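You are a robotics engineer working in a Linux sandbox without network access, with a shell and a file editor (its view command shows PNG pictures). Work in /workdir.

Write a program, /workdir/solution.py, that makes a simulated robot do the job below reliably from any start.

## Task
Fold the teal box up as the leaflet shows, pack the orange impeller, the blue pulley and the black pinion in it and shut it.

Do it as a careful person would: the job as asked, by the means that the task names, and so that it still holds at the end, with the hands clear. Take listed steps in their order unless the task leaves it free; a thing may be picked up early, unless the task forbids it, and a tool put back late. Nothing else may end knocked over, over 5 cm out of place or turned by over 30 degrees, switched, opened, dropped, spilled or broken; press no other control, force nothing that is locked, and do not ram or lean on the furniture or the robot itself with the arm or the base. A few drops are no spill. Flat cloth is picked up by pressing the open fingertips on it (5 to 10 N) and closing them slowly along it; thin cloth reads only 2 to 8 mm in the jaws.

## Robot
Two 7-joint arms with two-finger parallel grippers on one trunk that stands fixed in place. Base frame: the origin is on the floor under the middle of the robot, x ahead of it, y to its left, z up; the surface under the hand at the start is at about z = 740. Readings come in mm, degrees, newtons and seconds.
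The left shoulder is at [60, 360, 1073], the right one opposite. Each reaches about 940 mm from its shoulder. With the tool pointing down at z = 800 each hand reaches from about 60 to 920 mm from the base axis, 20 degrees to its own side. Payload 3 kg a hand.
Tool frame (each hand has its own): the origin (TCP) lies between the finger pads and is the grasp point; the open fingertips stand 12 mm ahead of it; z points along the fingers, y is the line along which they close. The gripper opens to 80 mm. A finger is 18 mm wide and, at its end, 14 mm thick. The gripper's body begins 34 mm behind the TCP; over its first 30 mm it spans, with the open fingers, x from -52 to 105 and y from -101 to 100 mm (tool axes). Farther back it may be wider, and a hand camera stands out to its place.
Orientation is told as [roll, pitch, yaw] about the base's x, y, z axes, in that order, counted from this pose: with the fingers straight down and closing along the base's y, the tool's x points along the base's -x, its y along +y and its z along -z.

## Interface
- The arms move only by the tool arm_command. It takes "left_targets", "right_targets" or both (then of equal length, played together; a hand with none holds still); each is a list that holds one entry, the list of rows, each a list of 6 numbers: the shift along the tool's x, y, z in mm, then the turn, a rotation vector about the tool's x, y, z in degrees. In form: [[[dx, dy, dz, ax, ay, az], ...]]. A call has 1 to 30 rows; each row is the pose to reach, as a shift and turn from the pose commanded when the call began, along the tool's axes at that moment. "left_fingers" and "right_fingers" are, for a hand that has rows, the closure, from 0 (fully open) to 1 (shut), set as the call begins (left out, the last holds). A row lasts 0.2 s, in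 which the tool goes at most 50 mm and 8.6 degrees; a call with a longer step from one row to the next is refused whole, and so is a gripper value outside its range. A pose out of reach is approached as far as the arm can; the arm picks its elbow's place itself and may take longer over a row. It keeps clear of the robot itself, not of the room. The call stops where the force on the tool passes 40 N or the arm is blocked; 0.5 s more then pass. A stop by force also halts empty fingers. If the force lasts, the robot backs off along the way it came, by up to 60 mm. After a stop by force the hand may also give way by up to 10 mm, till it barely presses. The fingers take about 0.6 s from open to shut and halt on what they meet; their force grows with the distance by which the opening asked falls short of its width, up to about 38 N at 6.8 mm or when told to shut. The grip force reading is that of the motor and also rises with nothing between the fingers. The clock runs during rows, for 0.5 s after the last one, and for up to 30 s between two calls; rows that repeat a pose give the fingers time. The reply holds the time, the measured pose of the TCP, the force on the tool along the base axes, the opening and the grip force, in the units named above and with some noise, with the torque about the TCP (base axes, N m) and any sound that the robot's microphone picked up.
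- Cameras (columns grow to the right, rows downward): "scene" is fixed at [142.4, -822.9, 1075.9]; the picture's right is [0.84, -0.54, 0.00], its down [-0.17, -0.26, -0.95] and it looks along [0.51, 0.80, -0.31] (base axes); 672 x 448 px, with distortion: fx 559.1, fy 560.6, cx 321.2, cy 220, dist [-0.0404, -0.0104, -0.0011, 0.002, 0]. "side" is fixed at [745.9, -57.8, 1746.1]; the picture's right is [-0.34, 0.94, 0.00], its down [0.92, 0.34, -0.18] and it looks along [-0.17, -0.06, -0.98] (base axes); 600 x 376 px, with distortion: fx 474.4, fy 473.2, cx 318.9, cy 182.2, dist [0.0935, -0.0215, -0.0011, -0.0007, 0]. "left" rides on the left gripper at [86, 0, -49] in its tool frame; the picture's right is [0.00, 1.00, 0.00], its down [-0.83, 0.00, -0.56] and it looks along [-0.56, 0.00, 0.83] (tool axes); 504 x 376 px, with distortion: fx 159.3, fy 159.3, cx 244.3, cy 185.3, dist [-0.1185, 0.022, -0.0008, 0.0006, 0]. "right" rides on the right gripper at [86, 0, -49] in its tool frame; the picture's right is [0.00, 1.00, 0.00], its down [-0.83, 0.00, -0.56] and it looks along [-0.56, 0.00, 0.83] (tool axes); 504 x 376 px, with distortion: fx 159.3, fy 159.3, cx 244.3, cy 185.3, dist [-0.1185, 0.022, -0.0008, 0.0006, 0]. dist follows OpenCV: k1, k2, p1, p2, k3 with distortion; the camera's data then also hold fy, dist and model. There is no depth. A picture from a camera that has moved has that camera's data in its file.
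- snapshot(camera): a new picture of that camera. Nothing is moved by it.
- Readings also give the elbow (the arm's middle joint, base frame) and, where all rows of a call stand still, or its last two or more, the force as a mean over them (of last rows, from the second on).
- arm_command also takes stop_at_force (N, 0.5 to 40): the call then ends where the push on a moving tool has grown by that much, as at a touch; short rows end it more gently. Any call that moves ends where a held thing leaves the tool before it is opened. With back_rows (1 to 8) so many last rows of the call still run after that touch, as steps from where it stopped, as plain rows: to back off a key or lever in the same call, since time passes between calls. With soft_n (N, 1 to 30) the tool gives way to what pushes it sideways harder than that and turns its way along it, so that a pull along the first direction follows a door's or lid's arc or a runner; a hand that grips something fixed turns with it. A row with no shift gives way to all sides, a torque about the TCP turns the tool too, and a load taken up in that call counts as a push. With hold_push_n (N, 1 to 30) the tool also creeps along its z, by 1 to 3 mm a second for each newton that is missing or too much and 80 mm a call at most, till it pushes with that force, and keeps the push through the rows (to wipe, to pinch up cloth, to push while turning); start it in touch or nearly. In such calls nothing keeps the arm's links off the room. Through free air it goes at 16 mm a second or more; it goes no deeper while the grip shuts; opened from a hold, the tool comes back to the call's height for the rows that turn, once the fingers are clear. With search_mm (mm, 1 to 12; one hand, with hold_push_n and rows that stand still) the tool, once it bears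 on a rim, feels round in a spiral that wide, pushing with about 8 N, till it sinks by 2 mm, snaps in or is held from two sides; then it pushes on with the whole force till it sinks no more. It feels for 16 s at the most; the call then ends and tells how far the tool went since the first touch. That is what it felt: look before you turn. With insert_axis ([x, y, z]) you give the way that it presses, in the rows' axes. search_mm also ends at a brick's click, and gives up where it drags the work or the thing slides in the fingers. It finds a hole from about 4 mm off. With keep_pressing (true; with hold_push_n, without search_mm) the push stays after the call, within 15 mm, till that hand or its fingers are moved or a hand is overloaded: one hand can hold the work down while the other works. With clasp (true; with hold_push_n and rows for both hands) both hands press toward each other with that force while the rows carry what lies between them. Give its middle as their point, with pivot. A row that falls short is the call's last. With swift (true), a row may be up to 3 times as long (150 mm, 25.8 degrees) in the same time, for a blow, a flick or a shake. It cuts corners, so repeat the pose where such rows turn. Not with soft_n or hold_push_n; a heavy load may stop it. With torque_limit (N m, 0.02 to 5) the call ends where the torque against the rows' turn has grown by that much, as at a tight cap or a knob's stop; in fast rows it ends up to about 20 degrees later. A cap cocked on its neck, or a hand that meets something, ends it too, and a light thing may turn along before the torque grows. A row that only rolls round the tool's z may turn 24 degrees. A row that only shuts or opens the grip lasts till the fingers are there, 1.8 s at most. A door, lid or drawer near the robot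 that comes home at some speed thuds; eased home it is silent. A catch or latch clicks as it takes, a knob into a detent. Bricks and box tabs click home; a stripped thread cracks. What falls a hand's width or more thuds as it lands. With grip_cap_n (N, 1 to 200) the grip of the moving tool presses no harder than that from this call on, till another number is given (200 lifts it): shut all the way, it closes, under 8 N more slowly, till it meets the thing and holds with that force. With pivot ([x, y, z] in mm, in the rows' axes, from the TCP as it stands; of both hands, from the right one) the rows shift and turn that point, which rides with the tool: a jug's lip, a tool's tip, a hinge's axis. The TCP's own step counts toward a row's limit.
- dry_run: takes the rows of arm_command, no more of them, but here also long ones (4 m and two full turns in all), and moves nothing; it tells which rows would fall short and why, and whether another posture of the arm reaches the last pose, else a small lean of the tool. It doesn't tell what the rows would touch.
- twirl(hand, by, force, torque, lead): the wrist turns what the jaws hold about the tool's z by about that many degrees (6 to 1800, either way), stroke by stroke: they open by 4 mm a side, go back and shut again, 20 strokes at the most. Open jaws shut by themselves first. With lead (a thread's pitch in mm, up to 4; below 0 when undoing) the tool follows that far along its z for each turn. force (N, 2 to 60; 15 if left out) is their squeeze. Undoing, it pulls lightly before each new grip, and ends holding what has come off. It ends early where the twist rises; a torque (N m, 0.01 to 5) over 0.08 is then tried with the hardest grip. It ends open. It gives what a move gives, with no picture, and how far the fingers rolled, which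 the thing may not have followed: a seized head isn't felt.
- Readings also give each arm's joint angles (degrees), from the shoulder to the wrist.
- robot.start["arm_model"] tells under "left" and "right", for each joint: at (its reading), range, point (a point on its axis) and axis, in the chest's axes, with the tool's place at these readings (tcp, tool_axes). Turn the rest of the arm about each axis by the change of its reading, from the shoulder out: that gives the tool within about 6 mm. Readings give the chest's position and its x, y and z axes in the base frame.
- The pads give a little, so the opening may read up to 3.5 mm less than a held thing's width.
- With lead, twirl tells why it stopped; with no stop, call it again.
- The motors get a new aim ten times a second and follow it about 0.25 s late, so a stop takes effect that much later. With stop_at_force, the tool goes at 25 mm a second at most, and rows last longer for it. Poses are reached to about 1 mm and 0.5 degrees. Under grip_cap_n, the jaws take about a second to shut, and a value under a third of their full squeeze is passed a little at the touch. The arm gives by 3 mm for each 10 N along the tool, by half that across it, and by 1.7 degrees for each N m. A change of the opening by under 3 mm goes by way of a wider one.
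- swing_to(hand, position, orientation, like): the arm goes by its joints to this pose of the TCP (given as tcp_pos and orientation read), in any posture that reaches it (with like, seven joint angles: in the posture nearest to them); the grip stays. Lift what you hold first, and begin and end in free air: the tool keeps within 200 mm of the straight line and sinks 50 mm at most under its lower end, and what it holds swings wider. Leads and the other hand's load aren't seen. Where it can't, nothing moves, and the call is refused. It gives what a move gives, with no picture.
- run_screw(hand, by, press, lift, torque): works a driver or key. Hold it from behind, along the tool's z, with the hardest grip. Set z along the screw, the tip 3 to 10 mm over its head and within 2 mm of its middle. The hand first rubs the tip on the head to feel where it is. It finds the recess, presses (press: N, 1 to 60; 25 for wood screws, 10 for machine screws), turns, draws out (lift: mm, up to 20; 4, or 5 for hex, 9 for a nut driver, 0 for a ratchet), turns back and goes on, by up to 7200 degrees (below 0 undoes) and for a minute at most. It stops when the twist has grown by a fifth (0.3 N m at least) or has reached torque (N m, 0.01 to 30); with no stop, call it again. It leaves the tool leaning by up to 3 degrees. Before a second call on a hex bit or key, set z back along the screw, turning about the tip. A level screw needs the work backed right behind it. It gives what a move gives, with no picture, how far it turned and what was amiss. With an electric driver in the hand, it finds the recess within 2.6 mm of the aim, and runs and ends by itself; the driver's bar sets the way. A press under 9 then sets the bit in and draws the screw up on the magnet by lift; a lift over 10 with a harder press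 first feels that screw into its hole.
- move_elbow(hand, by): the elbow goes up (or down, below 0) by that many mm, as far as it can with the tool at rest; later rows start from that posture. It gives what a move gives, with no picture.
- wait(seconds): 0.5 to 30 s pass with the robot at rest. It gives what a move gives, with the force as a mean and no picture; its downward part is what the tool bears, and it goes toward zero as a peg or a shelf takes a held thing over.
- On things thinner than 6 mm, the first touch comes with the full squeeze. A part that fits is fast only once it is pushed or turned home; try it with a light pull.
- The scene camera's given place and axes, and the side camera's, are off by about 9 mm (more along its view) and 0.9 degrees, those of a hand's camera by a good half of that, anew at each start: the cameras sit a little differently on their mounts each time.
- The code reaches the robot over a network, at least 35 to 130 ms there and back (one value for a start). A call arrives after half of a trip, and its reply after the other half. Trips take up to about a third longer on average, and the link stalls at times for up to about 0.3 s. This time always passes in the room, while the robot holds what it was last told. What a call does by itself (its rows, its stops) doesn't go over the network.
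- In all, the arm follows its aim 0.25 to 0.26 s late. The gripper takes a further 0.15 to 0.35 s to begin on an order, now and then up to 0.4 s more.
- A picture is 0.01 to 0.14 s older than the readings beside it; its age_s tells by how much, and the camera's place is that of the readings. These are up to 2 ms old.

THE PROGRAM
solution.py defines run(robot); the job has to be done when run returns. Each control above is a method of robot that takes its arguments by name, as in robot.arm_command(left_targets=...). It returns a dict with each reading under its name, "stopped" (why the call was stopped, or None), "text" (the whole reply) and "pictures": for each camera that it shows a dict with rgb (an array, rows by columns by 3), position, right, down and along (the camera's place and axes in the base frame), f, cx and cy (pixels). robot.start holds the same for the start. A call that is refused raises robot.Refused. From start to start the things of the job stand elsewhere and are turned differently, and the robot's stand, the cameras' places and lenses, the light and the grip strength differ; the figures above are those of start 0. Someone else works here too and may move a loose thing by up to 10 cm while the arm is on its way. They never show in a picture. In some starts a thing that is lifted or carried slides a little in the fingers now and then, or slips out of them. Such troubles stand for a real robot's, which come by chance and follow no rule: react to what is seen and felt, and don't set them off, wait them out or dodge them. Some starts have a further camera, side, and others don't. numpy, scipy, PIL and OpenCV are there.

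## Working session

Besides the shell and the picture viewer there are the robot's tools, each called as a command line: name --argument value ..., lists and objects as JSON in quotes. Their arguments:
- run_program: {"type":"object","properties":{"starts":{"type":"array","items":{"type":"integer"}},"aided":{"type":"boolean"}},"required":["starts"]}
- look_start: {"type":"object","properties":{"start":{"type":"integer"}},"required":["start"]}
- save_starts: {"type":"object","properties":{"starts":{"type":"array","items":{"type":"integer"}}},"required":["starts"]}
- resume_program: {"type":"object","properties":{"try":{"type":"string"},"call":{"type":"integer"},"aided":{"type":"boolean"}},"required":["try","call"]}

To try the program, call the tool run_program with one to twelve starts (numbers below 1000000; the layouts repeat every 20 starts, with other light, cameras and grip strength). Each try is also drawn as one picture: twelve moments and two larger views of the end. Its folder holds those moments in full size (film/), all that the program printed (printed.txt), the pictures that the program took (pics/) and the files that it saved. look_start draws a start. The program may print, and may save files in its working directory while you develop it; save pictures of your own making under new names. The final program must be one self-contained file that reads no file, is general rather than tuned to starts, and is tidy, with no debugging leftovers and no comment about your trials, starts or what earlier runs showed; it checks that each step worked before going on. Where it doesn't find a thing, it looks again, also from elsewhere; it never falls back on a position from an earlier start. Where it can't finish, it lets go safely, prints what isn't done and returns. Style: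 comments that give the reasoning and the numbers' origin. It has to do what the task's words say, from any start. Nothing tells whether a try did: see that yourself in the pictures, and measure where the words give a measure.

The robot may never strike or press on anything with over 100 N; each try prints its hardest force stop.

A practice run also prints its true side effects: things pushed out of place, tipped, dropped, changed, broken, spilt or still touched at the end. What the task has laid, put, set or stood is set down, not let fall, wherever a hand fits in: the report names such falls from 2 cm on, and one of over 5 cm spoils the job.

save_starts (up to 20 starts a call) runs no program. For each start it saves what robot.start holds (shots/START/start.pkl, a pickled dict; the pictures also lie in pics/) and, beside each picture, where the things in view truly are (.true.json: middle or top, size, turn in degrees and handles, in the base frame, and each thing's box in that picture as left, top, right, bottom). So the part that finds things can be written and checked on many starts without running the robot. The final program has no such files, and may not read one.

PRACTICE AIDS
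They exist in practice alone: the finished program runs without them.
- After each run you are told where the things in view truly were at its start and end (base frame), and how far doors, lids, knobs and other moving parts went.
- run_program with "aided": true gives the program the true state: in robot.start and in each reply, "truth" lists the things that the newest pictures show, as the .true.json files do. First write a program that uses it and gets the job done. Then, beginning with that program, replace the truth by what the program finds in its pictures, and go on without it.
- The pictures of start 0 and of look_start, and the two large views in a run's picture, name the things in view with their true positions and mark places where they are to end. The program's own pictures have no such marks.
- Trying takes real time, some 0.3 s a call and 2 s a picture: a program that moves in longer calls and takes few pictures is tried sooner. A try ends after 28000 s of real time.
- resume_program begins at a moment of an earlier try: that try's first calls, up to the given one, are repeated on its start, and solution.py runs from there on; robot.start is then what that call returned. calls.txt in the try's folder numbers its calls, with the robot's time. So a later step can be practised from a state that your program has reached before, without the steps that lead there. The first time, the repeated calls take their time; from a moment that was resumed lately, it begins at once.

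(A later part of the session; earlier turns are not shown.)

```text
truly, at the end (base frame, mm): teal box middle [519.0, -46.0, 741.0], turned -179.0 degrees; orange impeller middle [556.0, -60.0, 755.0], turned 68.0 degrees; teal box inside top [519.0, -48.0, 743.0], turned -179.0 degrees; blue pulley middle [524.0, -8.0, 756.0], turned -174.0 degrees; black pinion middle [485.0, -60.0, 756.0], turned -60.0 degrees; teal box wall top middle [518.0, 37.0, 793.0], turned to 81.2 degrees (shut 90.0, open 0.0); teal box front wall middle [518.0, 40.0, 767.0], turned to 89.5 degrees (shut 90.0, open 0.0); teal box inner wall middle [518.0, 33.0, 768.0], turned to 97.9 degrees (shut 90.0, open 0.0); teal box lid flap middle [518.0, 30.0, 765.0], turned to 88.6 degrees (shut 90.0, open 0.0); teal box left front ear middle [570.0, 38.0, 767.0], turned to 89.6 degrees (shut 90.0, open 0.0); teal box right front ear middle [465.0, 36.0, 767.0], turned to 89.6 degrees (shut 90.0, open 0.0); teal box back wall middle [521.0, -133.0, 767.0], turned to 90.6 degrees (shut 90.0, open 0.0); teal box lid middle [519.0, -51.0, 789.0], turned to 91.7 degrees (shut 90.0, open 0.0); teal box right back ear middle [467.0, -129.0, 767.0], turned to 93.3 degrees (shut 90.0, open 0.0); teal box left back ear middle [574.0, -127.0, 767.0], turned to 92.9 degrees (shut 90.0, open 0.0); teal box left lid wing middle [597.0, -47.0, 769.0], turned to 87.9 degrees (shut 90.0, open 0.0)
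truly, parts that move: teal box back wall turns from 90 (shut) to 0 (open) degrees: -0.1 at the start, -0.3 to 90.6 on the way, 90.6 at the end; teal box left back ear turns from 90 (shut) to 0 (open) degrees: -0 at the start, -25.4 to 172.1 on the way, 92.9 at the end; teal box lid turns from 90 (shut) to 0 (open) degrees: 0.1 at the start, -0.8 to 91.7 on the way, 91.7 at the end; teal box left lid wing turns from 90 (shut) to 0 (open) degrees: 0 at the start, 0 to 92.7 on the way, 87.9 at the end; teal box left side turns from 90 (shut) to 0 (open) degrees: -0 at the start, -0 to 146.1 on the way, 89.5 at the end; teal box right back ear turns from 90 (shut) to 0 (open) degrees: -0 at the start, -34.4 to 172.1 on the way, 93.3 at the end; teal box right lid wing turns from 90 (shut) to 0 (open) degrees: 0 at the start, 0 to 172 on the way, 91.7 at the end; teal box lid flap turns from 90 (shut) to 0 (open) degrees: -0 at the start, -0 to 151.6 on the way, 88.6 at the end
Trying to pack the impeller: the impeller isn't in the hand
Trying to pack the impeller: the impeller isn't in the hand
Trying to pack the pinion: the pinion isn't in the hand
Trying to pack the pinion: the pinion isn't in the hand
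Trying to pack the pulley: the pulley isn't in the hand
Trying to pack the pulley: the pulley isn't in the hand
ALL STEPS DONE

start 143: the program ran to its end; ended at 1036 s after 627 calls; force stops 0; side effects: order pinion was dropped, not set down; orange impeller was let fall 5 cm into its place; black pinion was let fall 6 cm into its place; picture: runs/068_start143/film.png
truly, at the start (base frame, mm): teal box middle [523.0, -204.0, 742.0], turned -179.0 degrees; orange impeller middle [431.0, 131.0, 752.0], turned -169.0 degrees; teal box inside top [523.0, -206.0, 743.0], turned -179.0 degrees; blue pulley middle [500.0, 218.0, 753.0], turned 123.0 degrees; black pinion middle [605.0, 73.0, 753.0], turned -93.0 degrees; teal box back wall middle [525.0, -316.0, 742.0], turned to -0.1 degrees (shut 90.0, open 0.0); teal box left back ear middle [632.0, -314.0, 742.0], turned to -0.0 degrees (shut 90.0, open 0.0); teal box left side middle [630.0, -202.0, 742.0], turned to -0.0 degrees (shut 90.0, open 0.0); teal box lid middle [526.0, -423.0, 741.0], turned to 0.1 degrees (shut 90.0, open 0.0); teal box left lid wing middle [623.0, -425.0, 741.0], turned to 0.0 degrees (shut 90.0, open 0.0); teal box right back ear middle [418.0, -318.0, 742.0], turned to -0.0 degrees (shut 90.0, open 0.0); teal box right side middle [416.0, -206.0, 742.0], turned to -0.0 degrees (shut 90.0, open 0.0); teal box right lid wing middle [430.0, -428.0, 741.0], turned to 0.0 degrees (shut 90.0, open 0.0); teal box front wall middle [521.0, -92.0, 742.0], turned to 0.0 degrees (shut 90.0, open 0.0); teal box left front ear middle [628.0, -90.0, 742.0], turned to 0.0 degrees (shut 90.0, open 0.0); teal box lid flap middle [528.0, -526.0, 741.0], turned to -0.0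 degrees (shut 90.0, open 0.0)
truly, at the end (base frame, mm): teal box middle [522.0, -56.0, 741.0], turned -180.0 degrees; orange impeller middle [555.0, -75.0, 755.0], turned -145.0 degrees; teal box inside top [522.0, -58.0, 743.0], turned -180.0 degrees; blue pulley middle [575.0, 228.0, 753.0], turned 123.0 degrees; black pinion middle [567.0, -26.0, 758.0], turned 55.0 degrees; teal box lid flap middle [523.0, -348.0, 818.0], turned to 79.8 degrees (shut 90.0, open 0.0); teal box left side middle [604.0, -56.0, 767.0], turned to 88.7 degrees (shut 90.0, open 0.0); teal box wall top middle [521.0, 27.0, 793.0], turned to 79.4 degrees (shut 90.0, open 0.0); teal box left front ear middle [574.0, 28.0, 768.0], turned to 89.6 degrees (shut 90.0, open 0.0); teal box lid middle [523.0, -271.0, 776.0], turned to -1.2 degrees (shut 90.0, open 0.0); teal box right lid wing middle [447.0, -269.0, 796.0], turned to 92.3 degrees (shut 90.0, open 0.0); teal box inner wall middle [522.0, 24.0, 769.0], turned to 99.6 degrees (shut 90.0, open 0.0); teal box front wall middle [521.0, 31.0, 767.0], turned to 89.5 degrees (shut 90.0, open 0.0); teal box left back ear middle [576.0, -137.0, 768.0], turned to 93.5 degrees (shut 90.0, open 0.0); teal box left lid wing middle [614.0, -270.0, 790.0], turned to 44.0 degrees (shut 90.0, open 0.0); teal box right front ear middle [469.0, 27.0, 768.0], turned to 89.6 degrees (shut 90.0, open 0.0)
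truly, parts that move: teal box back wall turns from 90 (shut) to 0 (open) degrees: -0.1 at the start, -0.2 to 16.9 on the way, 15.8 at the end; teal box left back ear turns from 90 (shut) to 0 (open) degrees: -0 at the start, -24.4 to 172 on the way, 93.5 at the end; teal box left side turns from 90 (shut) to 0 (open) degrees: -0 at the start, -0 to 145.7 on the way, 88.7 at the end; teal box lid turns from 90 (shut) to 0 (open) degrees: 0.1 at the start, -1.2 to 4.9 on the way, -1.2 at the end; teal box left lid wing turns from 90 (shut) to 0 (open) degrees: 0 at the start, 0 to 87 on the way, 44 at the end; teal box right back ear turns from 90 (shut) to 0 (open) degrees: -0 at the start, -29.1 to 172 on the way, 93.2 at the end; teal box right side turns from 90 (shut) to 0 (open) degrees: -0 at the start, -0 to 147.5 on the way, 88.7 at the end; teal box right lid wing turns from 90 (shut) to 0 (open) degrees: 0 at the start, 0 to 172 on the way, 92.3 at the end
Trying to pack the impeller: the impeller isn't in the hand
Trying to pack the impeller: the impeller isn't in the hand
Trying to pack the pinion: the pinion isn't in the hand
Trying to pack the pinion: the pinion doesn't stay in its place
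Trying to pack the pinion: the pinion doesn't stay in its place
Trying to pack the pinion: the pinion doesn't stay in its place
Trying to pack the pinion: the pinion doesn't stay in its place
Trying to pack the pinion: the pinion doesn't stay in its place
FAILED pack the pinion

start 144: the program ran to its end; ended at 928 s after 573 calls; force stops 0; side effects: order impeller was dropped, not set down; orange impeller was let fall 5 cm into its place; picture: runs/068_start144/film.png
truly, at the start (base frame, mm): teal box middle [462.0, -231.0, 741.0], turned 164.0 degrees; orange impeller middle [560.0, 32.0, 752.0], turned -116.0 degrees; teal box inside top [462.0, -233.0, 743.0], turned 164.0 degrees; blue pulley middle [421.0, 93.0, 753.0], turned -171.0 degrees; black pinion middle [497.0, 112.0, 753.0], turned -96.0 degrees; teal box back wall middle [432.0, -339.0, 741.0], turned to -0.0 degrees (shut 90.0, open 0.0); teal box left side middle [565.0, -260.0, 741.0], turned to -0.0 degrees (shut 90.0, open 0.0); teal box right side middle [359.0, -202.0, 741.0], turned to -0.0 degrees (shut 90.0, open 0.0); teal box front wall middle [493.0, -123.0, 741.0], turned to -0.0 degrees (shut 90.0, open 0.0); teal box left back ear middle [535.0, -368.0, 741.0], turned to 0.0 degrees (shut 90.0, open 0.0); teal box right back ear middle [329.0, -309.0, 741.0], turned to 0.0 degrees (shut 90.0, open 0.0); teal box wall top middle [501.0, -95.0, 741.0], turned to -0.0 degrees (shut 90.0, open 0.0); teal box left front ear middle [596.0, -152.0, 741.0], turned to -0.0 degrees (shut 90.0, open 0.0); teal box right front ear middle [390.0, -94.0, 741.0], turned to -0.0 degrees (shut 90.0, open 0.0); teal box inner wall middle [508.0, -68.0, 741.0],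 turned to -0.0 degrees (shut 90.0, open 0.0); teal box lid middle [402.0, -442.0, 741.0], turned to -0.0 degrees (shut 90.0, open 0.0)
truly, at the end (base frame, mm): teal box middle [516.0, -53.0, 741.0], turned -179.0 degrees; orange impeller middle [615.0, 47.0, 765.0], turned 82.0 degrees; teal box inside top [516.0, -54.0, 743.0], turned -179.0 degrees; blue pulley middle [369.0, 136.0, 753.0], turned -171.0 degrees; black pinion middle [613.0, 148.0, 753.0], turned -96.0 degrees; teal box lid flap middle [523.0, -342.0, 821.0], turned to 81.1 degrees (shut 90.0, open 0.0); teal box left front ear middle [567.0, 32.0, 768.0], turned to 89.6 degrees (shut 90.0, open 0.0); teal box lid middle [521.0, -267.0, 778.0], turned to -1.0 degrees (shut 90.0, open 0.0); teal box right lid wing middle [445.0, -266.0, 798.0], turned to 92.0 degrees (shut 90.0, open 0.0); teal box wall top middle [514.0, 31.0, 793.0], turned to 80.9 degrees (shut 90.0, open 0.0); teal box left lid wing middle [612.0, -264.0, 792.0], turned to 43.8 degrees (shut 90.0, open 0.0); teal box front wall middle [514.0, 34.0, 767.0], turned to 89.5 degrees (shut 90.0, open 0.0); teal box inner wall middle [514.0, 27.0, 768.0], turned to 98.2 degrees (shut 90.0, open 0.0); teal box left side middle [598.0, -51.0, 767.0], turned to 88.8 degrees (shut 90.0, open 0.0); teal box back wall middle [519.0, -164.0, 749.0], turned to 16.6 degrees (shut 90.0, open 0.0); teal box right back ear middle [464.0, -135.0, 768.0], turned to 93.3 degrees (shut 90.0, open 0.0)
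truly, parts that move: teal box back wall turns from 90 (shut) to 0 (open) degrees: -0 at the start, -0.3 to 18.4 on the way, 16.6 at the end; teal box left side turns from 90 (shut) to 0 (open) degrees: -0 at the start, -0 to 145.7 on the way, 88.8 at the end; teal box right side turns from 90 (shut) to 0 (open) degrees: -0 at the start, -0 to 149.1 on the way, 88.8 at the end; teal box front wall turns from 90 (shut) to 0 (open) degrees: -0 at the start, -0 to 90.7 on the way, 89.5 at the end; teal box left back ear turns from 90 (shut) to 0 (open) degrees: 0 at the start, -24.3 to 172.1 on the way, 92.7 at the end; teal box right back ear turns from 90 (shut) to 0 (open) degrees: 0 at the start, -34.7 to 172.1 on the way, 93.3 at the end; teal box wall top turns from 90 (shut) to 0 (open) degrees: -0 at the start, -0 to 95 on the way, 80.9 at the end; teal box left front ear turns from 90 (shut) to 0 (open) degrees: -0 at the start, -24.3 to 151.7 on the way, 89.6 at the end
Trying to pack the impeller: the impeller isn't in the hand
Trying to pack the impeller: the impeller isn't in the hand
Trying to pack the impeller: the impeller isn't in the hand
Trying to pack the impeller: the impeller doesn't stay in its place
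Trying to pack the impeller: the impeller doesn't stay in its place
Trying to pack the impeller: the impeller doesn't stay in its place
FAILED pack the impeller

start 145: the program ran to its end; ended at 792 s after 498 calls; force stops 0; side effects: order impeller was dropped, not set down; orange impeller was let fall 6 cm into its place; picture: runs/068_start145/film.png
truly, at the start (base frame, mm): teal box middle [517.0, -173.0, 741.0], turned 178.0 degrees; orange impeller middle [746.0, 88.0, 752.0], turned -34.0 degrees; teal box inside top [517.0, -175.0, 743.0], turned 178.0 degrees; blue pulley middle [518.0, 101.0, 753.0], turned -56.0 degrees; black pinion middle [649.0, 82.0, 753.0], turned 37.0 degrees; teal box back wall middle [512.0, -285.0, 741.0], turned to -0.0 degrees (shut 90.0, open 0.0); teal box right back ear middle [406.0, -280.0, 741.0], turned to 0.0 degrees (shut 90.0, open 0.0); teal box right side middle [410.0, -169.0, 741.0], turned to -0.0 degrees (shut 90.0, open 0.0); teal box left back ear middle [619.0, -289.0, 741.0], turned to 0.0 degrees (shut 90.0, open 0.0); teal box left side middle [624.0, -177.0, 741.0], turned to -0.0 degrees (shut 90.0, open 0.0); teal box lid middle [508.0, -392.0, 741.0], turned to 0.0 degrees (shut 90.0, open 0.0); teal box front wall middle [521.0, -61.0, 741.0], turned to -0.0 degrees (shut 90.0, open 0.0); teal box right lid wing middle [411.0, -391.0, 741.0], turned to 0.0 degrees (shut 90.0, open 0.0); teal box left lid wing middle [605.0, -399.0, 741.0], turned to 0.0 degrees (shut 90.0, open 0.0); teal box inner wall middle [524.0, -3.0, 741.0], turned to -0.0 degrees (shut 90.0, open 0.0); teal box right front ear middle [414.0, -56.0, 741.0], turned to -0.0 degrees (shut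 90.0, open 0.0)
truly, at the end (base frame, mm): teal box middle [523.0, -54.0, 741.0], turned -180.0 degrees; orange impeller middle [634.0, -6.0, 752.0], turned -34.0 degrees; teal box inside top [523.0, -55.0, 743.0], turned -180.0 degrees; blue pulley middle [606.0, 147.0, 753.0], turned -56.0 degrees; black pinion middle [684.0, 139.0, 753.0], turned 37.0 degrees; teal box lid flap middle [525.0, -346.0, 816.0], turned to 79.9 degrees (shut 90.0, open 0.0); teal box left side middle [605.0, -53.0, 767.0], turned to 88.7 degrees (shut 90.0, open 0.0); teal box wall top middle [522.0, 30.0, 793.0], turned to 80.0 degrees (shut 90.0, open 0.0); teal box left front ear middle [575.0, 30.0, 768.0], turned to 89.6 degrees (shut 90.0, open 0.0); teal box lid middle [524.0, -269.0, 775.0], turned to -1.1 degrees (shut 90.0, open 0.0); teal box right lid wing middle [448.0, -267.0, 795.0], turned to 92.0 degrees (shut 90.0, open 0.0); teal box inner wall middle [522.0, 26.0, 769.0], turned to 99.1 degrees (shut 90.0, open 0.0); teal box front wall middle [522.0, 33.0, 767.0], turned to 89.5 degrees (shut 90.0, open 0.0); teal box left lid wing middle [615.0, -268.0, 789.0], turned to 43.6 degrees (shut 90.0, open 0.0); teal box left back ear middle [577.0, -136.0, 768.0], turned to 91.8 degrees (shut 90.0, open 0.0); teal box right front ear middle [470.0, 29.0, 768.0], turned to 89.6 degrees (shut 90.0, open 0.0)
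truly, parts that move: teal box back wall turns from 90 (shut) to 0 (open) degrees: -0 at the start, -0.4 to 15.6 on the way, 15.3 at the end; teal box right back ear turns from 90 (shut) to 0 (open) degrees: 0 at the start, -37.1 to 172 on the way, 93.9 at the end; teal box right side turns from 90 (shut) to 0 (open) degrees: -0 at the start, -0 to 149.7 on the way, 88.7 at the end; teal box left back ear turns from 90 (shut) to 0 (open) degrees: 0 at the start, -24.2 to 172 on the way, 91.8 at the end; teal box left side turns from 90 (shut) to 0 (open) degrees: -0 at the start, -0 to 145.6 on the way, 88.7 at the end; teal box lid turns from 90 (shut) to 0 (open) degrees: 0 at the start, -1.1 to 6.3 on the way, -1.1 at the end; teal box front wall turns from 90 (shut) to 0 (open) degrees: -0 at the start, -0 to 90.6 on the way, 89.5 at the end; teal box right lid wing turns from 90 (shut) to 0 (open) degrees: 0 at the start, 0 to 172 on the way, 92 at the end
Trying to pack the impeller: the impeller isn't in the hand
Trying to pack the impeller: a pose is out of reach
Trying to pack the impeller: a pose is out of reach
Trying to pack the impeller: a pose is out of reach
Trying to pack the impeller: a pose is out of reach
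Trying to pack the impeller: a pose is out of reach
FAILED pack the impeller

start 146: the program ran to its end; ended at 1198 s after 705 calls; force stops 1, the hardest at 43 N; side effects: order pinion was dropped, not set down; black pinion was let fall 6 cm into its place; picture: runs/068_start146/film.png
truly, at the start (base frame, mm): teal box middle [634.0, -142.0, 741.0], turned 146.0 degrees; orange impeller middle [729.0, 137.0, 752.0], turned 121.0 degrees; teal box inside top [633.0, -143.0, 743.0], turned 146.0 degrees; blue pulley middle [420.0, 29.0, 753.0], turned -98.0 degrees; black pinion middle [490.0, 183.0, 753.0], turned -101.0 degrees; teal box back wall middle [572.0, -235.0, 741.0], turned to -0.0 degrees (shut 90.0, open 0.0); teal box lid middle [512.0, -324.0, 741.0], turned to 0.0 degrees (shut 90.0, open 0.0); teal box right back ear middle [483.0, -175.0, 741.0], turned to 0.0 degrees (shut 90.0, open 0.0); teal box right lid wing middle [430.0, -272.0, 741.0], turned to 0.0 degrees (shut 90.0, open 0.0); teal box left back ear middle [661.0, -294.0, 741.0], turned to 0.0 degrees (shut 90.0, open 0.0); teal box left lid wing middle [591.0, -380.0, 741.0], turned to 0.0 degrees (shut 90.0, open 0.0); teal box lid flap middle [455.0, -409.0, 741.0], turned to 0.0 degrees (shut 90.0, open 0.0); teal box right side middle [545.0, -82.0, 741.0], turned to -0.0 degrees (shut 90.0, open 0.0); teal box left side middle [723.0, -201.0, 741.0], turned to -0.0 degrees (shut 90.0, open 0.0); teal box right front ear middle [608.0, 11.0, 741.0], turned to -0.0 degrees (shut 90.0, open 0.0); teal box front wall middle [697.0, -48.0, 741.0], turned to -0.0 degrees (shut 90.0, open 0.0)
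truly, at the end (base frame, mm): teal box middle [521.0, -54.0, 741.0], turned -179.0 degrees; orange impeller middle [556.0, -68.0, 755.0], turned 131.0 degrees; teal box inside top [521.0, -56.0, 743.0], turned -179.0 degrees; blue pulley middle [626.0, 187.0, 753.0], turned -98.0 degrees; black pinion middle [468.0, -25.0, 756.0], turned 102.0 degrees; teal box lid flap middle [524.0, -344.0, 821.0], turned to 80.6 degrees (shut 90.0, open 0.0); teal box wall top middle [520.0, 29.0, 793.0], turned to 79.9 degrees (shut 90.0, open 0.0); teal box right front ear middle [467.0, 29.0, 767.0], turned to 89.6 degrees (shut 90.0, open 0.0); teal box right side middle [439.0, -55.0, 767.0], turned to 89.2 degrees (shut 90.0, open 0.0); teal box inner wall middle [520.0, 26.0, 769.0], turned to 99.1 degrees (shut 90.0, open 0.0); teal box front wall middle [520.0, 33.0, 767.0], turned to 89.5 degrees (shut 90.0, open 0.0); teal box lid middle [523.0, -268.0, 778.0], turned to -1.0 degrees (shut 90.0, open 0.0); teal box right lid wing middle [447.0, -267.0, 798.0], turned to 92.7 degrees (shut 90.0, open 0.0); teal box left front ear middle [573.0, 30.0, 768.0], turned to 89.6 degrees (shut 90.0, open 0.0); teal box left lid wing middle [614.0, -267.0, 793.0], turned to 45.8 degrees (shut 90.0, open 0.0); teal box right back ear middle [468.0, -136.0, 767.0], turned to 93.4 degrees (shut 90.0, open 0.0)
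truly, parts that move: teal box back wall turns from 90 (shut) to 0 (open) degrees: -0 at the start, -0.3 to 17.9 on the way, 16.8 at the end; teal box lid turns from 90 (shut) to 0 (open) degrees: 0 at the start, -1 to 3.2 on the way, -1 at the end; teal box right back ear turns from 90 (shut) to 0 (open) degrees: 0 at the start, -34.1 to 172.1 on the way, 93.4 at the end; teal box right lid wing turns from 90 (shut) to 0 (open) degrees: 0 at the start, 0 to 172 on the way, 92.7 at the end; teal box left back ear turns from 90 (shut) to 0 (open) degrees: 0 at the start, -23.1 to 172.1 on the way, 93.5 at the end; teal box left lid wing turns from 90 (shut) to 0 (open) degrees: 0 at the start, 0 to 90.2 on the way, 45.8 at the end; teal box lid flap turns from 90 (shut) to 0 (open) degrees: 0 at the start, 0 to 152.3 on the way, 80.6 at the end; teal box right side turns from 90 (shut) to 0 (open) degrees: -0 at the start, -0 to 148.9 on the way, 89.2 at the end
Trying to fold the near wing: stopped in row 9 (left hand): the force on the tool passed its limit at 43 N (the readings are from after the stop); the commanded pose is now the measured one
Trying to pack the impeller: row 1 steps farther than a row can; nothing moved
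Trying to pack the impeller: the impeller isn't in the hand
Trying to pack the pinion: the pinion isn't in the hand
Trying to pack the pinion: the pinion isn't in the hand
Trying to pack the pinion: the pinion isn't in the hand
Trying to pack the pinion: the pinion isn't in the hand
Trying to pack the pinion: the pinion isn't in the hand
Trying to pack the pinion: the pinion isn't in the hand
FAILED pack the pinion

start 147: the program ran to its end; ended at 1225 s after 740 calls; force stops 2, the hardest at 40 N; side effects: order impeller was dropped, not set down; orange impeller was let fall 6 cm into its place; picture: runs/068_start147/film.png
truly, at the start (base frame, mm): teal box middle [562.0, -63.0, 742.0], turned 176.0 degrees; orange impeller middle [437.0, 135.0, 752.0], turned 78.0 degrees; teal box inside top [562.0, -65.0, 743.0], turned 176.0 degrees; blue pulley middle [511.0, 227.0, 753.0], turned 36.0 degrees; black pinion middle [713.0, 214.0, 753.0], turned 7.0 degrees; teal box back wall middle [555.0, -175.0, 742.0], turned to -0.1 degrees (shut 90.0, open 0.0); teal box right back ear middle [448.0, -168.0, 742.0], turned to -0.0 degrees (shut 90.0, open 0.0); teal box right side middle [455.0, -56.0, 742.0], turned to -0.0 degrees (shut 90.0, open 0.0); teal box left back ear middle [662.0, -181.0, 742.0], turned to -0.0 degrees (shut 90.0, open 0.0); teal box lid middle [548.0, -282.0, 741.0], turned to 0.1 degrees (shut 90.0, open 0.0); teal box right lid wing middle [451.0, -279.0, 741.0], turned to 0.0 degrees (shut 90.0, open 0.0); teal box left side middle [669.0, -70.0, 742.0], turned to -0.0 degrees (shut 90.0, open 0.0); teal box front wall middle [569.0, 49.0, 742.0], turned to 0.0 degrees (shut 90.0, open 0.0); teal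 box right front ear middle [463.0, 56.0, 742.0], turned to 0.0 degrees (shut 90.0, open 0.0); teal box left lid wing middle [645.0, -291.0, 741.0], turned to 0.0 degrees (shut 90.0, open 0.0); teal box wall top middle [571.0, 78.0, 742.0], turned to 0.0 degrees (shut 90.0, open 0.0)
truly, at the end (base frame, mm): teal box middle [521.0, -58.0, 741.0], turned -179.0 degrees; orange impeller middle [557.0, -72.0, 755.0], turned 57.0 degrees; teal box inside top [521.0, -59.0, 743.0], turned -179.0 degrees; blue pulley middle [522.0, -17.0, 756.0], turned -137.0 degrees; black pinion middle [475.0, -73.0, 756.0], turned -140.0 degrees; teal box lid flap middle [524.0, -349.0, 818.0], turned to 80.0 degrees (shut 90.0, open 0.0); teal box lid middle [524.0, -272.0, 776.0], turned to -1.2 degrees (shut 90.0, open 0.0); teal box right lid wing middle [447.0, -271.0, 796.0], turned to 92.3 degrees (shut 90.0, open 0.0); teal box left lid wing middle [615.0, -271.0, 791.0], turned to 45.2 degrees (shut 90.0, open 0.0); teal box left side middle [603.0, -57.0, 767.0], turned to 88.7 degrees (shut 90.0, open 0.0); teal box wall top middle [520.0, 26.0, 793.0], turned to 81.2 degrees (shut 90.0, open 0.0); teal box left back ear middle [576.0, -139.0, 768.0], turned to 92.8 degrees (shut 90.0, open 0.0); teal box left front ear middle [573.0, 26.0, 768.0], turned to 89.6 degrees (shut 90.0, open 0.0); teal box inner wall middle [520.0, 22.0, 768.0], turned to 97.9 degrees (shut 90.0, open 0.0); teal box front wall middle [520.0, 29.0, 767.0], turned to 89.5 degrees (shut 90.0, open 0.0); teal box right front ear middle [467.0, 25.0, 768.0], turned to 89.6 degrees (shut 90.0, open 0.0)
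truly, parts that move: teal box back wall turns from 90 (shut) to 0 (open) degrees: -0.1 at the start, -1.2 to 16.1 on the way, 16 at the end; teal box right back ear turns from 90 (shut) to 0 (open) degrees: -0 at the start, -35.7 to 172 on the way, 93.1 at the end; teal box right side turns from 90 (shut) to 0 (open) degrees: -0 at the start, -0 to 149.4 on the way, 88.8 at the end; teal box left back ear turns from 90 (shut) to 0 (open) degrees: -0 at the start, -23.6 to 172 on the way, 92.8 at the end; teal box lid turns from 90 (shut) to 0 (open) degrees: 0.1 at the start, -2 to 8.6 on the way, -1.2 at the end; teal box right lid wing turns from 90 (shut) to 0 (open) degrees: 0 at the start, 0 to 172 on the way, 92.3 at the end; teal box left side turns from 90 (shut) to 0 (open) degrees: -0 at the start, -0 to 145.4 on the way, 88.7 at the end; teal box front wall turns from 90 (shut) to 0 (open) degrees: 0 at the start, 0 to 90.6 on the way, 89.5 at the end
Trying to fold a side: the pulley isn't in the hand
Trying to pack the impeller: the impeller isn't in the hand
Trying to pack the pinion: the pinion isn't in the hand
Trying to pack the pinion: the pinion isn't in the hand
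Trying to pack the pulley: the pulley isn't in the hand
Trying to pack the pulley: the pulley isn't in the hand
Trying to pack the pulley: the pinion isn't in its place in the box
Trying to pack the pulley: the pinion isn't in its place in the box
Trying to pack the pulley: the pinion isn't in its place in the box
Trying to pack the pulley: the pinion isn't in its place in the box
FAILED pack the pulley

start 148: the program ran to its end; ended at 1083 s after 660 calls; force stops 1, the hardest at 40 N; side effects: order pulley was dropped, not set down; blue pulley was let fall 5 cm into its place; black pinion was let fall 4 cm into its place; picture: runs/068_start148/film.png
truly, at the start (base frame, mm): teal box middle [505.0, -224.0, 742.0], turned -169.0 degrees; orange impeller middle [418.0, 24.0, 752.0], turned -133.0 degrees; teal box inside top [505.0, -225.0, 743.0], turned -169.0 degrees; blue pulley middle [581.0, 70.0, 753.0], turned -46.0 degrees; black pinion middle [684.0, -7.0, 753.0], turned 130.0 degrees; teal box back wall middle [527.0, -334.0, 742.0], turned to -0.1 degrees (shut 90.0, open 0.0); teal box right back ear middle [422.0, -354.0, 742.0], turned to -0.0 degrees (shut 90.0, open 0.0); teal box lid middle [548.0, -439.0, 741.0], turned to 0.1 degrees (shut 90.0, open 0.0); teal box right lid wing middle [454.0, -461.0, 741.0], turned to 0.0 degrees (shut 90.0, open 0.0); teal box right side middle [400.0, -245.0, 742.0], turned to -0.0 degrees (shut 90.0, open 0.0); teal box left back ear middle [632.0, -312.0, 742.0], turned to -0.0 degrees (shut 90.0, open 0.0); teal box left lid wing middle [644.0, -423.0, 741.0], turned to 0.0 degrees (shut 90.0, open 0.0); teal box left side middle [610.0, -203.0, 742.0], turned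 to -0.0 degrees (shut 90.0, open 0.0); teal box lid flap middle [568.0, -539.0, 741.0], turned to -0.0 degrees (shut 90.0, open 0.0); teal box front wall middle [483.0, -114.0, 742.0], turned to 0.0 degrees (shut 90.0, open 0.0); teal box right front ear middle [378.0, -135.0, 742.0], turned to 0.0 degrees (shut 90.0, open 0.0)
truly, at the end (base frame, mm): teal box middle [515.0, -49.0, 741.0], turned -179.0 degrees; orange impeller middle [544.0, -65.0, 755.0], turned -104.0 degrees; teal box inside top [515.0, -51.0, 743.0], turned -179.0 degrees; blue pulley middle [531.0, -2.0, 756.0], turned -43.0 degrees; black pinion middle [479.0, -64.0, 756.0], turned 131.0 degrees; teal box lid flap middle [522.0, -343.0, 811.0], turned to 80.1 degrees (shut 90.0, open 0.0); teal box wall top middle [513.0, 35.0, 793.0], turned to 84.1 degrees (shut 90.0, open 0.0); teal box inner wall middle [513.0, 31.0, 768.0], turned to 95.1 degrees (shut 90.0, open 0.0); teal box front wall middle [513.0, 38.0, 767.0], turned to 89.5 degrees (shut 90.0, open 0.0); teal box left front ear middle [566.0, 36.0, 768.0], turned to 89.6 degrees (shut 90.0, open 0.0); teal box right lid wing middle [444.0, -265.0, 792.0], turned to 91.8 degrees (shut 90.0, open 0.0); teal box left side middle [597.0, -47.0, 767.0], turned to 88.9 degrees (shut 90.0, open 0.0); teal box lid middle [520.0, -265.0, 772.0], turned to -1.2 degrees (shut 90.0, open 0.0); teal box right front ear middle [460.0, 33.0, 768.0], turned to 89.6 degrees (shut 90.0, open 0.0); teal box right side middle [433.0, -51.0, 767.0], turned to 88.9 degrees (shut 90.0, open 0.0); teal box left lid wing middle [611.0, -263.0, 786.0], turned to 44.4 degrees (shut 90.0, open 0.0)
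truly, parts that move: teal box back wall turns from 90 (shut) to 0 (open) degrees: -0.1 at the start, -0.4 to 14.6 on the way, 14.1 at the end; teal box right back ear turns from 90 (shut) to 0 (open) degrees: -0 at the start, -39.9 to 172.1 on the way, 93.2 at the end; teal box lid turns from 90 (shut) to 0 (open) degrees: 0.1 at the start, -1.2 to 7.1 on the way, -1.2 at the end; teal box right lid wing turns from 90 (shut) to 0 (open) degrees: 0 at the start, 0 to 172 on the way, 91.8 at the end; teal box right side turns from 90 (shut) to 0 (open) degrees: -0 at the start, -0 to 150.5 on the way, 88.9 at the end; teal box left back ear turns from 90 (shut) to 0 (open) degrees: -0 at the start, -31.6 to 172.1 on the way, 92.9 at the end; teal box left lid wing turns from 90 (shut) to 0 (open) degrees: 0 at the start, 0 to 87.6 on the way, 44.4 at the end; teal box left side turns from 90 (shut) to 0 (open) degrees: -0 at the start, -0 to 148.3 on the way, 88.9 at the end
Trying to raise the lid: stopped in row 2 (left hand): the force on the tool passed its limit at 40 N (the readings are from after the stop); the commanded pose is now the measured one
Trying to pack the pinion: the pinion isn't in the hand
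Trying to pack the pulley: the pulley isn't in the hand
Trying to pack the pulley: the pulley doesn't stay in its place
Trying to pack the pulley: the pulley doesn't stay in its place
Trying to pack the pulley: the pulley doesn't stay in its place
Trying to pack the pulley: the pulley doesn't stay in its place
Trying to pack the pulley: the pulley doesn't stay in its place
FAILED pack the pulley

start 149: the program ran to its end; ended at 1051 s after 640 calls; force stops 0; side effects: order pulley was dropped, not set down; blue pulley was let fall 6 cm into its place; black pinion was let fall 3 cm into its place; picture: runs/068_start149/film.png
truly, at the start (base frame, mm): teal box middle [648.0, -224.0, 742.0], turned -176.0 degrees; orange impeller middle [558.0, 130.0, 752.0], turned -9.0 degrees; teal box inside top [648.0, -225.0, 743.0], turned -176.0 degrees; blue pulley middle [799.0, 151.0, 753.0], turned 85.0 degrees; black pinion middle [624.0, 35.0, 753.0], turned -134.0 degrees; teal box right side middle [541.0, -231.0, 742.0], turned to -0.0 degrees (shut 90.0, open 0.0); teal box right back ear middle [548.0, -342.0, 742.0], turned to -0.0 degrees (shut 90.0, open 0.0); teal box right front ear middle [533.0, -118.0, 742.0], turned to 0.0 degrees (shut 90.0, open 0.0); teal box back wall middle [655.0, -336.0, 742.0], turned to -0.1 degrees (shut 90.0, open 0.0); teal box front wall middle [640.0, -112.0, 742.0], turned to 0.0 degrees (shut 90.0, open 0.0); teal box right lid wing middle [566.0, -452.0, 741.0], turned to 0.0 degrees (shut 90.0, open 0.0); teal box wall top middle [638.0, -83.0, 742.0], turned to 0.0 degrees (shut 90.0, open 0.0); teal box inner wall middle [636.0, -54.0, 742.0], turned to 0.0 degrees (shut 90.0,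 open 0.0); teal box lid middle [662.0, -442.0, 741.0], turned to 0.1 degrees (shut 90.0, open 0.0); teal box left side middle [755.0, -216.0, 742.0], turned to -0.0 degrees (shut 90.0, open 0.0); teal box left back ear middle [762.0, -328.0, 742.0], turned to -0.0 degrees (shut 90.0, open 0.0)
truly, at the end (base frame, mm): teal box middle [523.0, -53.0, 741.0], turned -180.0 degrees; orange impeller middle [556.0, -65.0, 755.0], turned 8.0 degrees; teal box inside top [523.0, -54.0, 743.0], turned -180.0 degrees; blue pulley middle [541.0, -4.0, 756.0], turned -24.0 degrees; black pinion middle [488.0, -65.0, 756.0], turned -57.0 degrees; teal box lid flap middle [524.0, -344.0, 817.0], turned to 81.4 degrees (shut 90.0, open 0.0); teal box wall top middle [523.0, 31.0, 793.0], turned to 81.9 degrees (shut 90.0, open 0.0); teal box inner wall middle [523.0, 27.0, 768.0], turned to 97.2 degrees (shut 90.0, open 0.0); teal box front wall middle [523.0, 34.0, 767.0], turned to 89.5 degrees (shut 90.0, open 0.0); teal box left front ear middle [576.0, 31.0, 768.0], turned to 89.6 degrees (shut 90.0, open 0.0); teal box lid middle [523.0, -267.0, 776.0], turned to -1.0 degrees (shut 90.0, open 0.0); teal box left side middle [605.0, -53.0, 767.0], turned to 88.8 degrees (shut 90.0, open 0.0); teal box right lid wing middle [447.0, -266.0, 796.0], turned to 92.2 degrees (shut 90.0, open 0.0); teal box right front ear middle [471.0, 31.0, 768.0], turned to 89.6 degrees (shut 90.0, open 0.0); teal box left lid wing middle [615.0, -267.0, 789.0], turned to 41.5 degrees (shut 90.0, open 0.0); teal box right side middle [441.0, -53.0, 767.0], turned to 88.8 degrees (shut 90.0, open 0.0)
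truly, parts that move: teal box right side turns from 90 (shut) to 0 (open) degrees: -0 at the start, -0 to 149.7 on the way, 88.8 at the end; teal box right back ear turns from 90 (shut) to 0 (open) degrees: -0 at the start, -37.1 to 172 on the way, 93.2 at the end; teal box right front ear turns from 90 (shut) to 0 (open) degrees: 0 at the start, -37.2 to 152.6 on the way, 89.6 at the end; teal box back wall turns from 90 (shut) to 0 (open) degrees: -0.1 at the start, -2.1 to 16.3 on the way, 15.5 at the end; teal box front wall turns from 90 (shut) to 0 (open) degrees: 0 at the start, -0.1 to 90.8 on the way, 89.5 at the end; teal box right lid wing turns from 90 (shut) to 0 (open) degrees: 0 at the start, 0 to 172 on the way, 92.2 at the end; teal box wall top turns from 90 (shut) to 0 (open) degrees: 0 at the start, 0 to 93.3 on the way, 81.9 at the end; teal box inner wall turns from 90 (shut) to 0 (open) degrees: 0 at the start, 0 to 107.7 on the way, 97.2 at the end
Trying to pack the impeller: row 1 steps farther than a row can; nothing moved
Trying to pack the pinion: row 2 steps farther than a row can; nothing moved
Trying to pack the pinion: the pinion isn't in the hand
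Trying to pack the pulley: the pulley isn't in the hand
Trying to pack the pulley: the pulley isn't in the hand
Trying to pack the pulley: the pulley doesn't stay in its place
Trying to pack the pulley: the pulley doesn't stay in its place
Trying to pack the pulley: the pulley doesn't stay in its place
Trying to pack the pulley: the pulley doesn't stay in its place
FAILED pack the pulley

start 150: the program ran to its end; ended at 898 s after 565 calls; force stops 0; side effects: orange impeller was let fall 4 cm into its place; picture: runs/068_start150/film.png
truly, at the start (base frame, mm): teal box middle [590.0, -52.0, 741.0], turned -172.0 degrees; orange impeller middle [569.0, 101.0, 755.0], turned -179.0 degrees; teal box inside top [590.0, -54.0, 743.0], turned -172.0 degrees; blue pulley middle [584.0, 201.0, 753.0], turned 113.0 degrees; black pinion middle [769.0, 100.0, 753.0], turned -104.0 degrees; teal box lid middle [619.0, -269.0, 741.0], turned to 0.0 degrees (shut 90.0, open 0.0); box leaflet middle [837.0, -190.0, 873.0], turned -88.0 degrees; teal box back wall middle [605.0, -163.0, 741.0], turned to -0.0 degrees (shut 90.0, open 0.0); teal box right lid wing middle [523.0, -285.0, 741.0], turned to 0.0 degrees (shut 90.0, open 0.0); teal box left lid wing middle [715.0, -260.0, 741.0], turned to 0.0 degrees (shut 90.0, open 0.0); teal box right back ear middle [499.0, -177.0, 741.0], turned to 0.0 degrees (shut 90.0, open 0.0); teal box lid flap middle [632.0, -371.0, 741.0], turned to 0.0 degrees (shut 90.0, open 0.0); teal box left back ear middle [711.0, -149.0, 741.0], turned to 0.0 degrees (shut 90.0, open 0.0); teal box inner wall middle [568.0, 116.0, 741.0], turned to 0.0 degrees (shut 90.0, open 0.0); teal box right side middle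 [484.0, -66.0, 741.0], turned to 0.0 degrees (shut 90.0, open 0.0); teal box left side middle [696.0, -38.0, 741.0], turned to 0.0 degrees (shut 90.0, open 0.0)
truly, at the end (base frame, mm): teal box middle [518.0, -55.0, 741.0], turned -179.0 degrees; orange impeller middle [568.0, -14.0, 768.0], turned -53.0 degrees; teal box inside top [518.0, -57.0, 743.0], turned -179.0 degrees; blue pulley middle [596.0, 217.0, 753.0], turned 115.0 degrees; black pinion middle [779.0, 151.0, 753.0], turned -104.0 degrees; teal box lid flap middle [524.0, -347.0, 815.0], turned to 80.8 degrees (shut 90.0, open 0.0); teal box wall top middle [517.0, 28.0, 793.0], turned to 79.8 degrees (shut 90.0, open 0.0); teal box left side middle [600.0, -54.0, 767.0], turned to 88.7 degrees (shut 90.0, open 0.0); teal box left front ear middle [569.0, 29.0, 768.0], turned to 89.6 degrees (shut 90.0, open 0.0); teal box inner wall middle [517.0, 25.0, 769.0], turned to 99.3 degrees (shut 90.0, open 0.0); teal box lid middle [522.0, -270.0, 774.0], turned to -1.3 degrees (shut 90.0, open 0.0); teal box right lid wing middle [446.0, -270.0, 794.0], turned to 92.3 degrees (shut 90.0, open 0.0); teal box front wall middle [517.0, 32.0, 767.0], turned to 89.5 degrees (shut 90.0, open 0.0); teal box left back ear middle [573.0, -136.0, 768.0], turned to 93.2 degrees (shut 90.0, open 0.0); teal box left lid wing middle [613.0, -268.0, 789.0], turned to 45.0 degrees (shut 90.0, open 0.0); teal box right front ear middle [464.0, 27.0, 768.0], turned to 89.6 degrees (shut 90.0, open 0.0)
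truly, parts that move: teal box lid turns from 90 (shut) to 0 (open) degrees: 0 at the start, -2 to 7.1 on the way, -1.3 at the end; teal box back wall turns from 90 (shut) to 0 (open) degrees: -0 at the start, -1.2 to 15.6 on the way, 15.1 at the end; teal box right lid wing turns from 90 (shut) to 0 (open) degrees: 0 at the start, 0 to 172 on the way, 92.3 at the end; teal box left lid wing turns from 90 (shut) to 0 (open) degrees: 0 at the start, 0 to 89.1 on the way, 45 at the end; teal box right back ear turns from 90 (shut) to 0 (open) degrees: 0 at the start, -40 to 172 on the way, 91.8 at the end; teal box lid flap turns from 90 (shut) to 0 (open) degrees: 0 at the start, 0 to 152.9 on the way, 80.8 at the end; teal box left back ear turns from 90 (shut) to 0 (open) degrees: 0 at the start, -22.9 to 172 on the way, 93.2 at the end; teal box inner wall turns from 90 (shut) to 0 (open) degrees: 0 at the start, 0 to 109.9 on the way, 99.3 at the end
Trying to pack the impeller: row 4 steps farther than a row can; nothing moved
Trying to pack the impeller: the impeller doesn't stay in its place
Trying to pack the impeller: the impeller doesn't stay in its place
Trying to pack the impeller: the impeller doesn't stay in its place
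Trying to pack the impeller: the impeller doesn't stay in its place
Trying to pack the impeller: the impeller doesn't stay in its place
FAILED pack the impeller

start 151: the program ran to its end; ended at 1169 s after 705 calls; force stops 1, the hardest at 40 N; side effects: blue pulley was let fall 5 cm into its place; picture: runs/068_start151/film.png
truly, at the start (base frame, mm): teal box middle [594.0, -193.0, 742.0], turned -169.0 degrees; orange impeller middle [613.0, 176.0, 752.0], turned -46.0 degrees; teal box inside top [595.0, -194.0, 743.0], turned -169.0 degrees; blue pulley middle [684.0, 91.0, 753.0], turned 144.0 degrees; black pinion middle [520.0, 135.0, 753.0], turned 175.0 degrees; teal box right back ear middle [511.0, -323.0, 742.0], turned to -0.0 degrees (shut 90.0, open 0.0); teal box back wall middle [616.0, -303.0, 742.0], turned to -0.1 degrees (shut 90.0, open 0.0); teal box right side middle [489.0, -213.0, 742.0], turned to -0.0 degrees (shut 90.0, open 0.0); teal box inner wall middle [561.0, -26.0, 742.0], turned to 0.0 degrees (shut 90.0, open 0.0); teal box right lid wing middle [542.0, -430.0, 741.0], turned to 0.0 degrees (shut 90.0, open 0.0); teal box lid middle [636.0, -408.0, 741.0], turned to 0.1 degrees (shut 90.0, open 0.0); teal box wall top middle [567.0, -54.0, 742.0], turned to 0.0 degrees (shut 90.0, open 0.0); teal box left back ear middle [721.0, -282.0, 742.0], turned to -0.0 degrees (shut 90.0, open 0.0); teal box left front ear middle [678.0, -62.0, 742.0], turned to 0.0 degrees (shut 90.0, open 0.0); teal box front wall middle [573.0, -83.0, 742.0], turned to 0.0 degrees (shut 90.0, open 0.0); teal box left side middle [699.0, -172.0, 742.0], turned to -0.0 degrees (shut 90.0, open 0.0)
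truly, at the end (base frame, mm): teal box middle [518.0, -58.0, 741.0], turned -180.0 degrees; orange impeller middle [559.0, -68.0, 755.0], turned 62.0 degrees; teal box inside top [518.0, -59.0, 743.0], turned -180.0 degrees; blue pulley middle [554.0, -7.0, 756.0], turned 25.0 degrees; black pinion middle [480.0, -69.0, 756.0], turned -165.0 degrees; teal box lid flap middle [518.0, -350.0, 815.0], turned to 79.3 degrees (shut 90.0, open 0.0); teal box wall top middle [518.0, 26.0, 793.0], turned to 80.9 degrees (shut 90.0, open 0.0); teal box left front ear middle [571.0, 26.0, 768.0], turned to 89.6 degrees (shut 90.0, open 0.0); teal box inner wall middle [518.0, 22.0, 768.0], turned to 98.2 degrees (shut 90.0, open 0.0); teal box front wall middle [518.0, 29.0, 767.0], turned to 89.5 degrees (shut 90.0, open 0.0); teal box left side middle [600.0, -57.0, 767.0], turned to 88.8 degrees (shut 90.0, open 0.0); teal box lid middle [518.0, -273.0, 774.0], turned to -1.3 degrees (shut 90.0, open 0.0); teal box right lid wing middle [442.0, -271.0, 794.0], turned to 92.8 degrees (shut 90.0, open 0.0); teal box right front ear middle [465.0, 26.0, 768.0], turned to 89.6 degrees (shut 90.0, open 0.0); teal box left lid wing middle [609.0, -272.0, 789.0], turned to 45.8 degrees (shut 90.0, open 0.0); teal box left back ear middle [572.0, -139.0, 768.0], turned to 92.7 degrees (shut 90.0, open 0.0)
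truly, parts that move: teal box right back ear turns from 90 (shut) to 0 (open) degrees: -0 at the start, -34.7 to 172 on the way, 93.7 at the end; teal box back wall turns from 90 (shut) to 0 (open) degrees: -0.1 at the start, -0.9 to 15.4 on the way, 15.2 at the end; teal box right side turns from 90 (shut) to 0 (open) degrees: -0 at the start, -0 to 149 on the way, 88.8 at the end; teal box inner wall turns from 90 (shut) to 0 (open) degrees: 0 at the start, 0 to 109.4 on the way, 98.2 at the end; teal box right lid wing turns from 90 (shut) to 0 (open) degrees: 0 at the start, 0 to 172 on the way, 92.8 at the end; teal box lid turns from 90 (shut) to 0 (open) degrees: 0.1 at the start, -1.6 to 6.7 on the way, -1.3 at the end; teal box wall top turns from 90 (shut) to 0 (open) degrees: 0 at the start, 0 to 96.1 on the way, 80.9 at the end; teal box left back ear turns from 90 (shut) to 0 (open) degrees: -0 at the start, -25.5 to 172 on the way, 92.7 at the end
Trying to pack the impeller: the impeller isn't in the hand
Trying to pack the impeller: row 1 steps farther than a row can; nothing moved
Trying to pack the pinion: the pinion isn't in the hand
Trying to pack the pinion: the pinion isn't in the hand
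Trying to pack the pulley: the pulley isn't in the hand
Trying to pack the pulley: the pulley isn't in the hand
Trying to pack the pulley: the pulley isn't in the hand
Trying to pack the pulley: the pulley isn't in the hand
Trying to pack the pulley: the pulley isn't in the hand
Trying to pack the pulley: the pulley isn't in the hand
FAILED pack the pulley
```

```bash
cd /workdir; for s in $(seq 140 151); do echo "== $s"; grep -E 'DROP' runs/068_start$s/log.txt | sed "s/{.*'tilt'/tilt/; s/  */ /g; s/\. / /g; s/\.]/]/g" | cut -c1-120; done; grep -h STOP runs/068_start1*/log.txt | cut -c1-90
```

```text
== 140
!! DROP impeller at [-104 -133 79] -> [-102 -127 12] tilt: 0} seen True
!! DROP impeller at [-62 -37 86] -> [ 0 -44 15] tilt: 180} seen True
!! DROP pinion at [ -1 -34 86] -> [ -1 -34 16] tilt: 0} seen True
!! DROP pinion at [33 15 59] -> [39 18 16] tilt: 0} seen True
!! DROP pulley at [ -33 -115 91] -> [ -30 -119 13] tilt: 0} seen True
== 141
!! DROP impeller at [-98 -44 85] -> [-103 -93 28] tilt: 63} seen True
== 142
!! DROP impeller at [ 6 -48 86] -> [ -1 -27 15] tilt: 0} seen True
!! DROP impeller at [ -7 -20 32] -> [-33 -22 15] tilt: 0} seen True
!! DROP pinion at [ -45 -129 86] -> [ -40 -123 13] tilt: 0} seen True
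!! DROP pinion at [33 15 59] -> [34 12 16] tilt: 0} seen True
!! DROP pulley at [-18 -74 91] -> [ -19 -166 13] tilt: 180} seen True
!! DROP pulley at [ -9 -90 91] -> [ -11 -167 13] tilt: 0} seen True
== 143
!! DROP impeller at [ -66 -123 86] -> [ -66 -115 12] tilt: 0} seen True
!! DROP impeller at [-44 -29 85] -> [-30 -0 15] tilt: 0} seen True
!! DROP pinion at [-58 -75 86] -> [-45 -29 18] tilt: 163} seen True
== 144
!! DROP impeller at [-82 -19 85] -> [-103 -50 25] tilt: 97} seen True
== 145
!! DROP impeller at [-99 -40 85] -> [-111 -47 12] tilt: 0} seen True
== 146
!! DROP impeller at [-134 -93 80] -> [-132 -85 12] tilt: 0} seen True
!! DROP pinion at [ 51 -71 86] -> [ 53 -28 16] tilt: 180} seen True
== 147
!! DROP impeller at [-30 -30 86] -> [-31 -5 15] tilt: 0} seen True
!! DROP impeller at [-33 15 32] -> [-34 15 15] tilt: 0} seen True
!! DROP pinion at [-58 -99 86] -> [ -55 -176 13] tilt: 180} seen True
!! DROP pinion at [ 14 -24 79] -> [ 28 -19 16] tilt: 180} seen True
!! DROP pulley at [ 23 -106 91] -> [ 27 -114 13] tilt: 0} seen True
!! DROP pulley at [ 13 -73 91] -> [ 12 -241 13] tilt: 0} seen True
== 148
!! DROP impeller at [-33 15 32] -> [-28 15 15] tilt: 0} seen True
!! DROP pinion at [33 15 59] -> [36 15 16] tilt: 0} seen True
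!! DROP pulley at [-23 -51 91] -> [-18 -46 16] tilt: 0} seen True
== 149
!! DROP pinion at [11 -4 59] -> [35 12 16] tilt: 0} seen True
!! DROP pulley at [-101 -96 91] -> [-105 -104 13] tilt: 0} seen True
!! DROP pulley at [-18 -47 91] -> [-18 -48 16] tilt: 0} seen True
== 150
== 151
!! DROP impeller at [ -66 -123 86] -> [ -64 -123 12] tilt: 0} seen True
!! DROP pinion at [ -78 -120 86] -> [ -76 -119 13] tilt: 0} seen True
!! DROP pinion at [ 8 -20 79] -> [18 -8 16] tilt: 0} seen True
!! DROP pulley at [-101 -96 91] -> [-105 -108 13] tilt: 0} seen True
!! DROP pulley at [ -9 -41 91] -> [-35 -50 16] tilt: 0} seen True
  STOP 282 stopped in row 7 (left hand): the held thing left the tool; the commanded pose 
  STOP 333 stopped in row 3 (right hand): the force on the tool passed its limit at 40 N (
  STOP 256 stopped in row 6 (left hand): the held thing left the tool; the commanded pose 
  STOP 478 stopped in row 4 (left hand): the force on the tool passed its limit at 40 N (t
  STOP 500 stopped in row 1 (left hand): the held thing left the tool; the commanded pose 
  STOP 285 stopped in row 6 (left hand): the held thing left the tool; the commanded pose 
  STOP 322 stopped in row 9 (left hand): the force on the tool passed its limit at 43 N (t
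  STOP 518 stopped in row 11 (left hand): the held thing left the tool; the commanded pose
  STOP 499 stopped in row 4 (left hand): the force on the tool passed its limit at 40 N (t
  STOP 564 stopped in row 4 (left hand): the force on the tool passed its limit at 40 N (t
  STOP 467 stopped in row 2 (left hand): the force on the tool passed its limit at 40 N (t
  STOP 572 stopped in row 4 (left hand): the force on the tool passed its limit at 40 N (t
```

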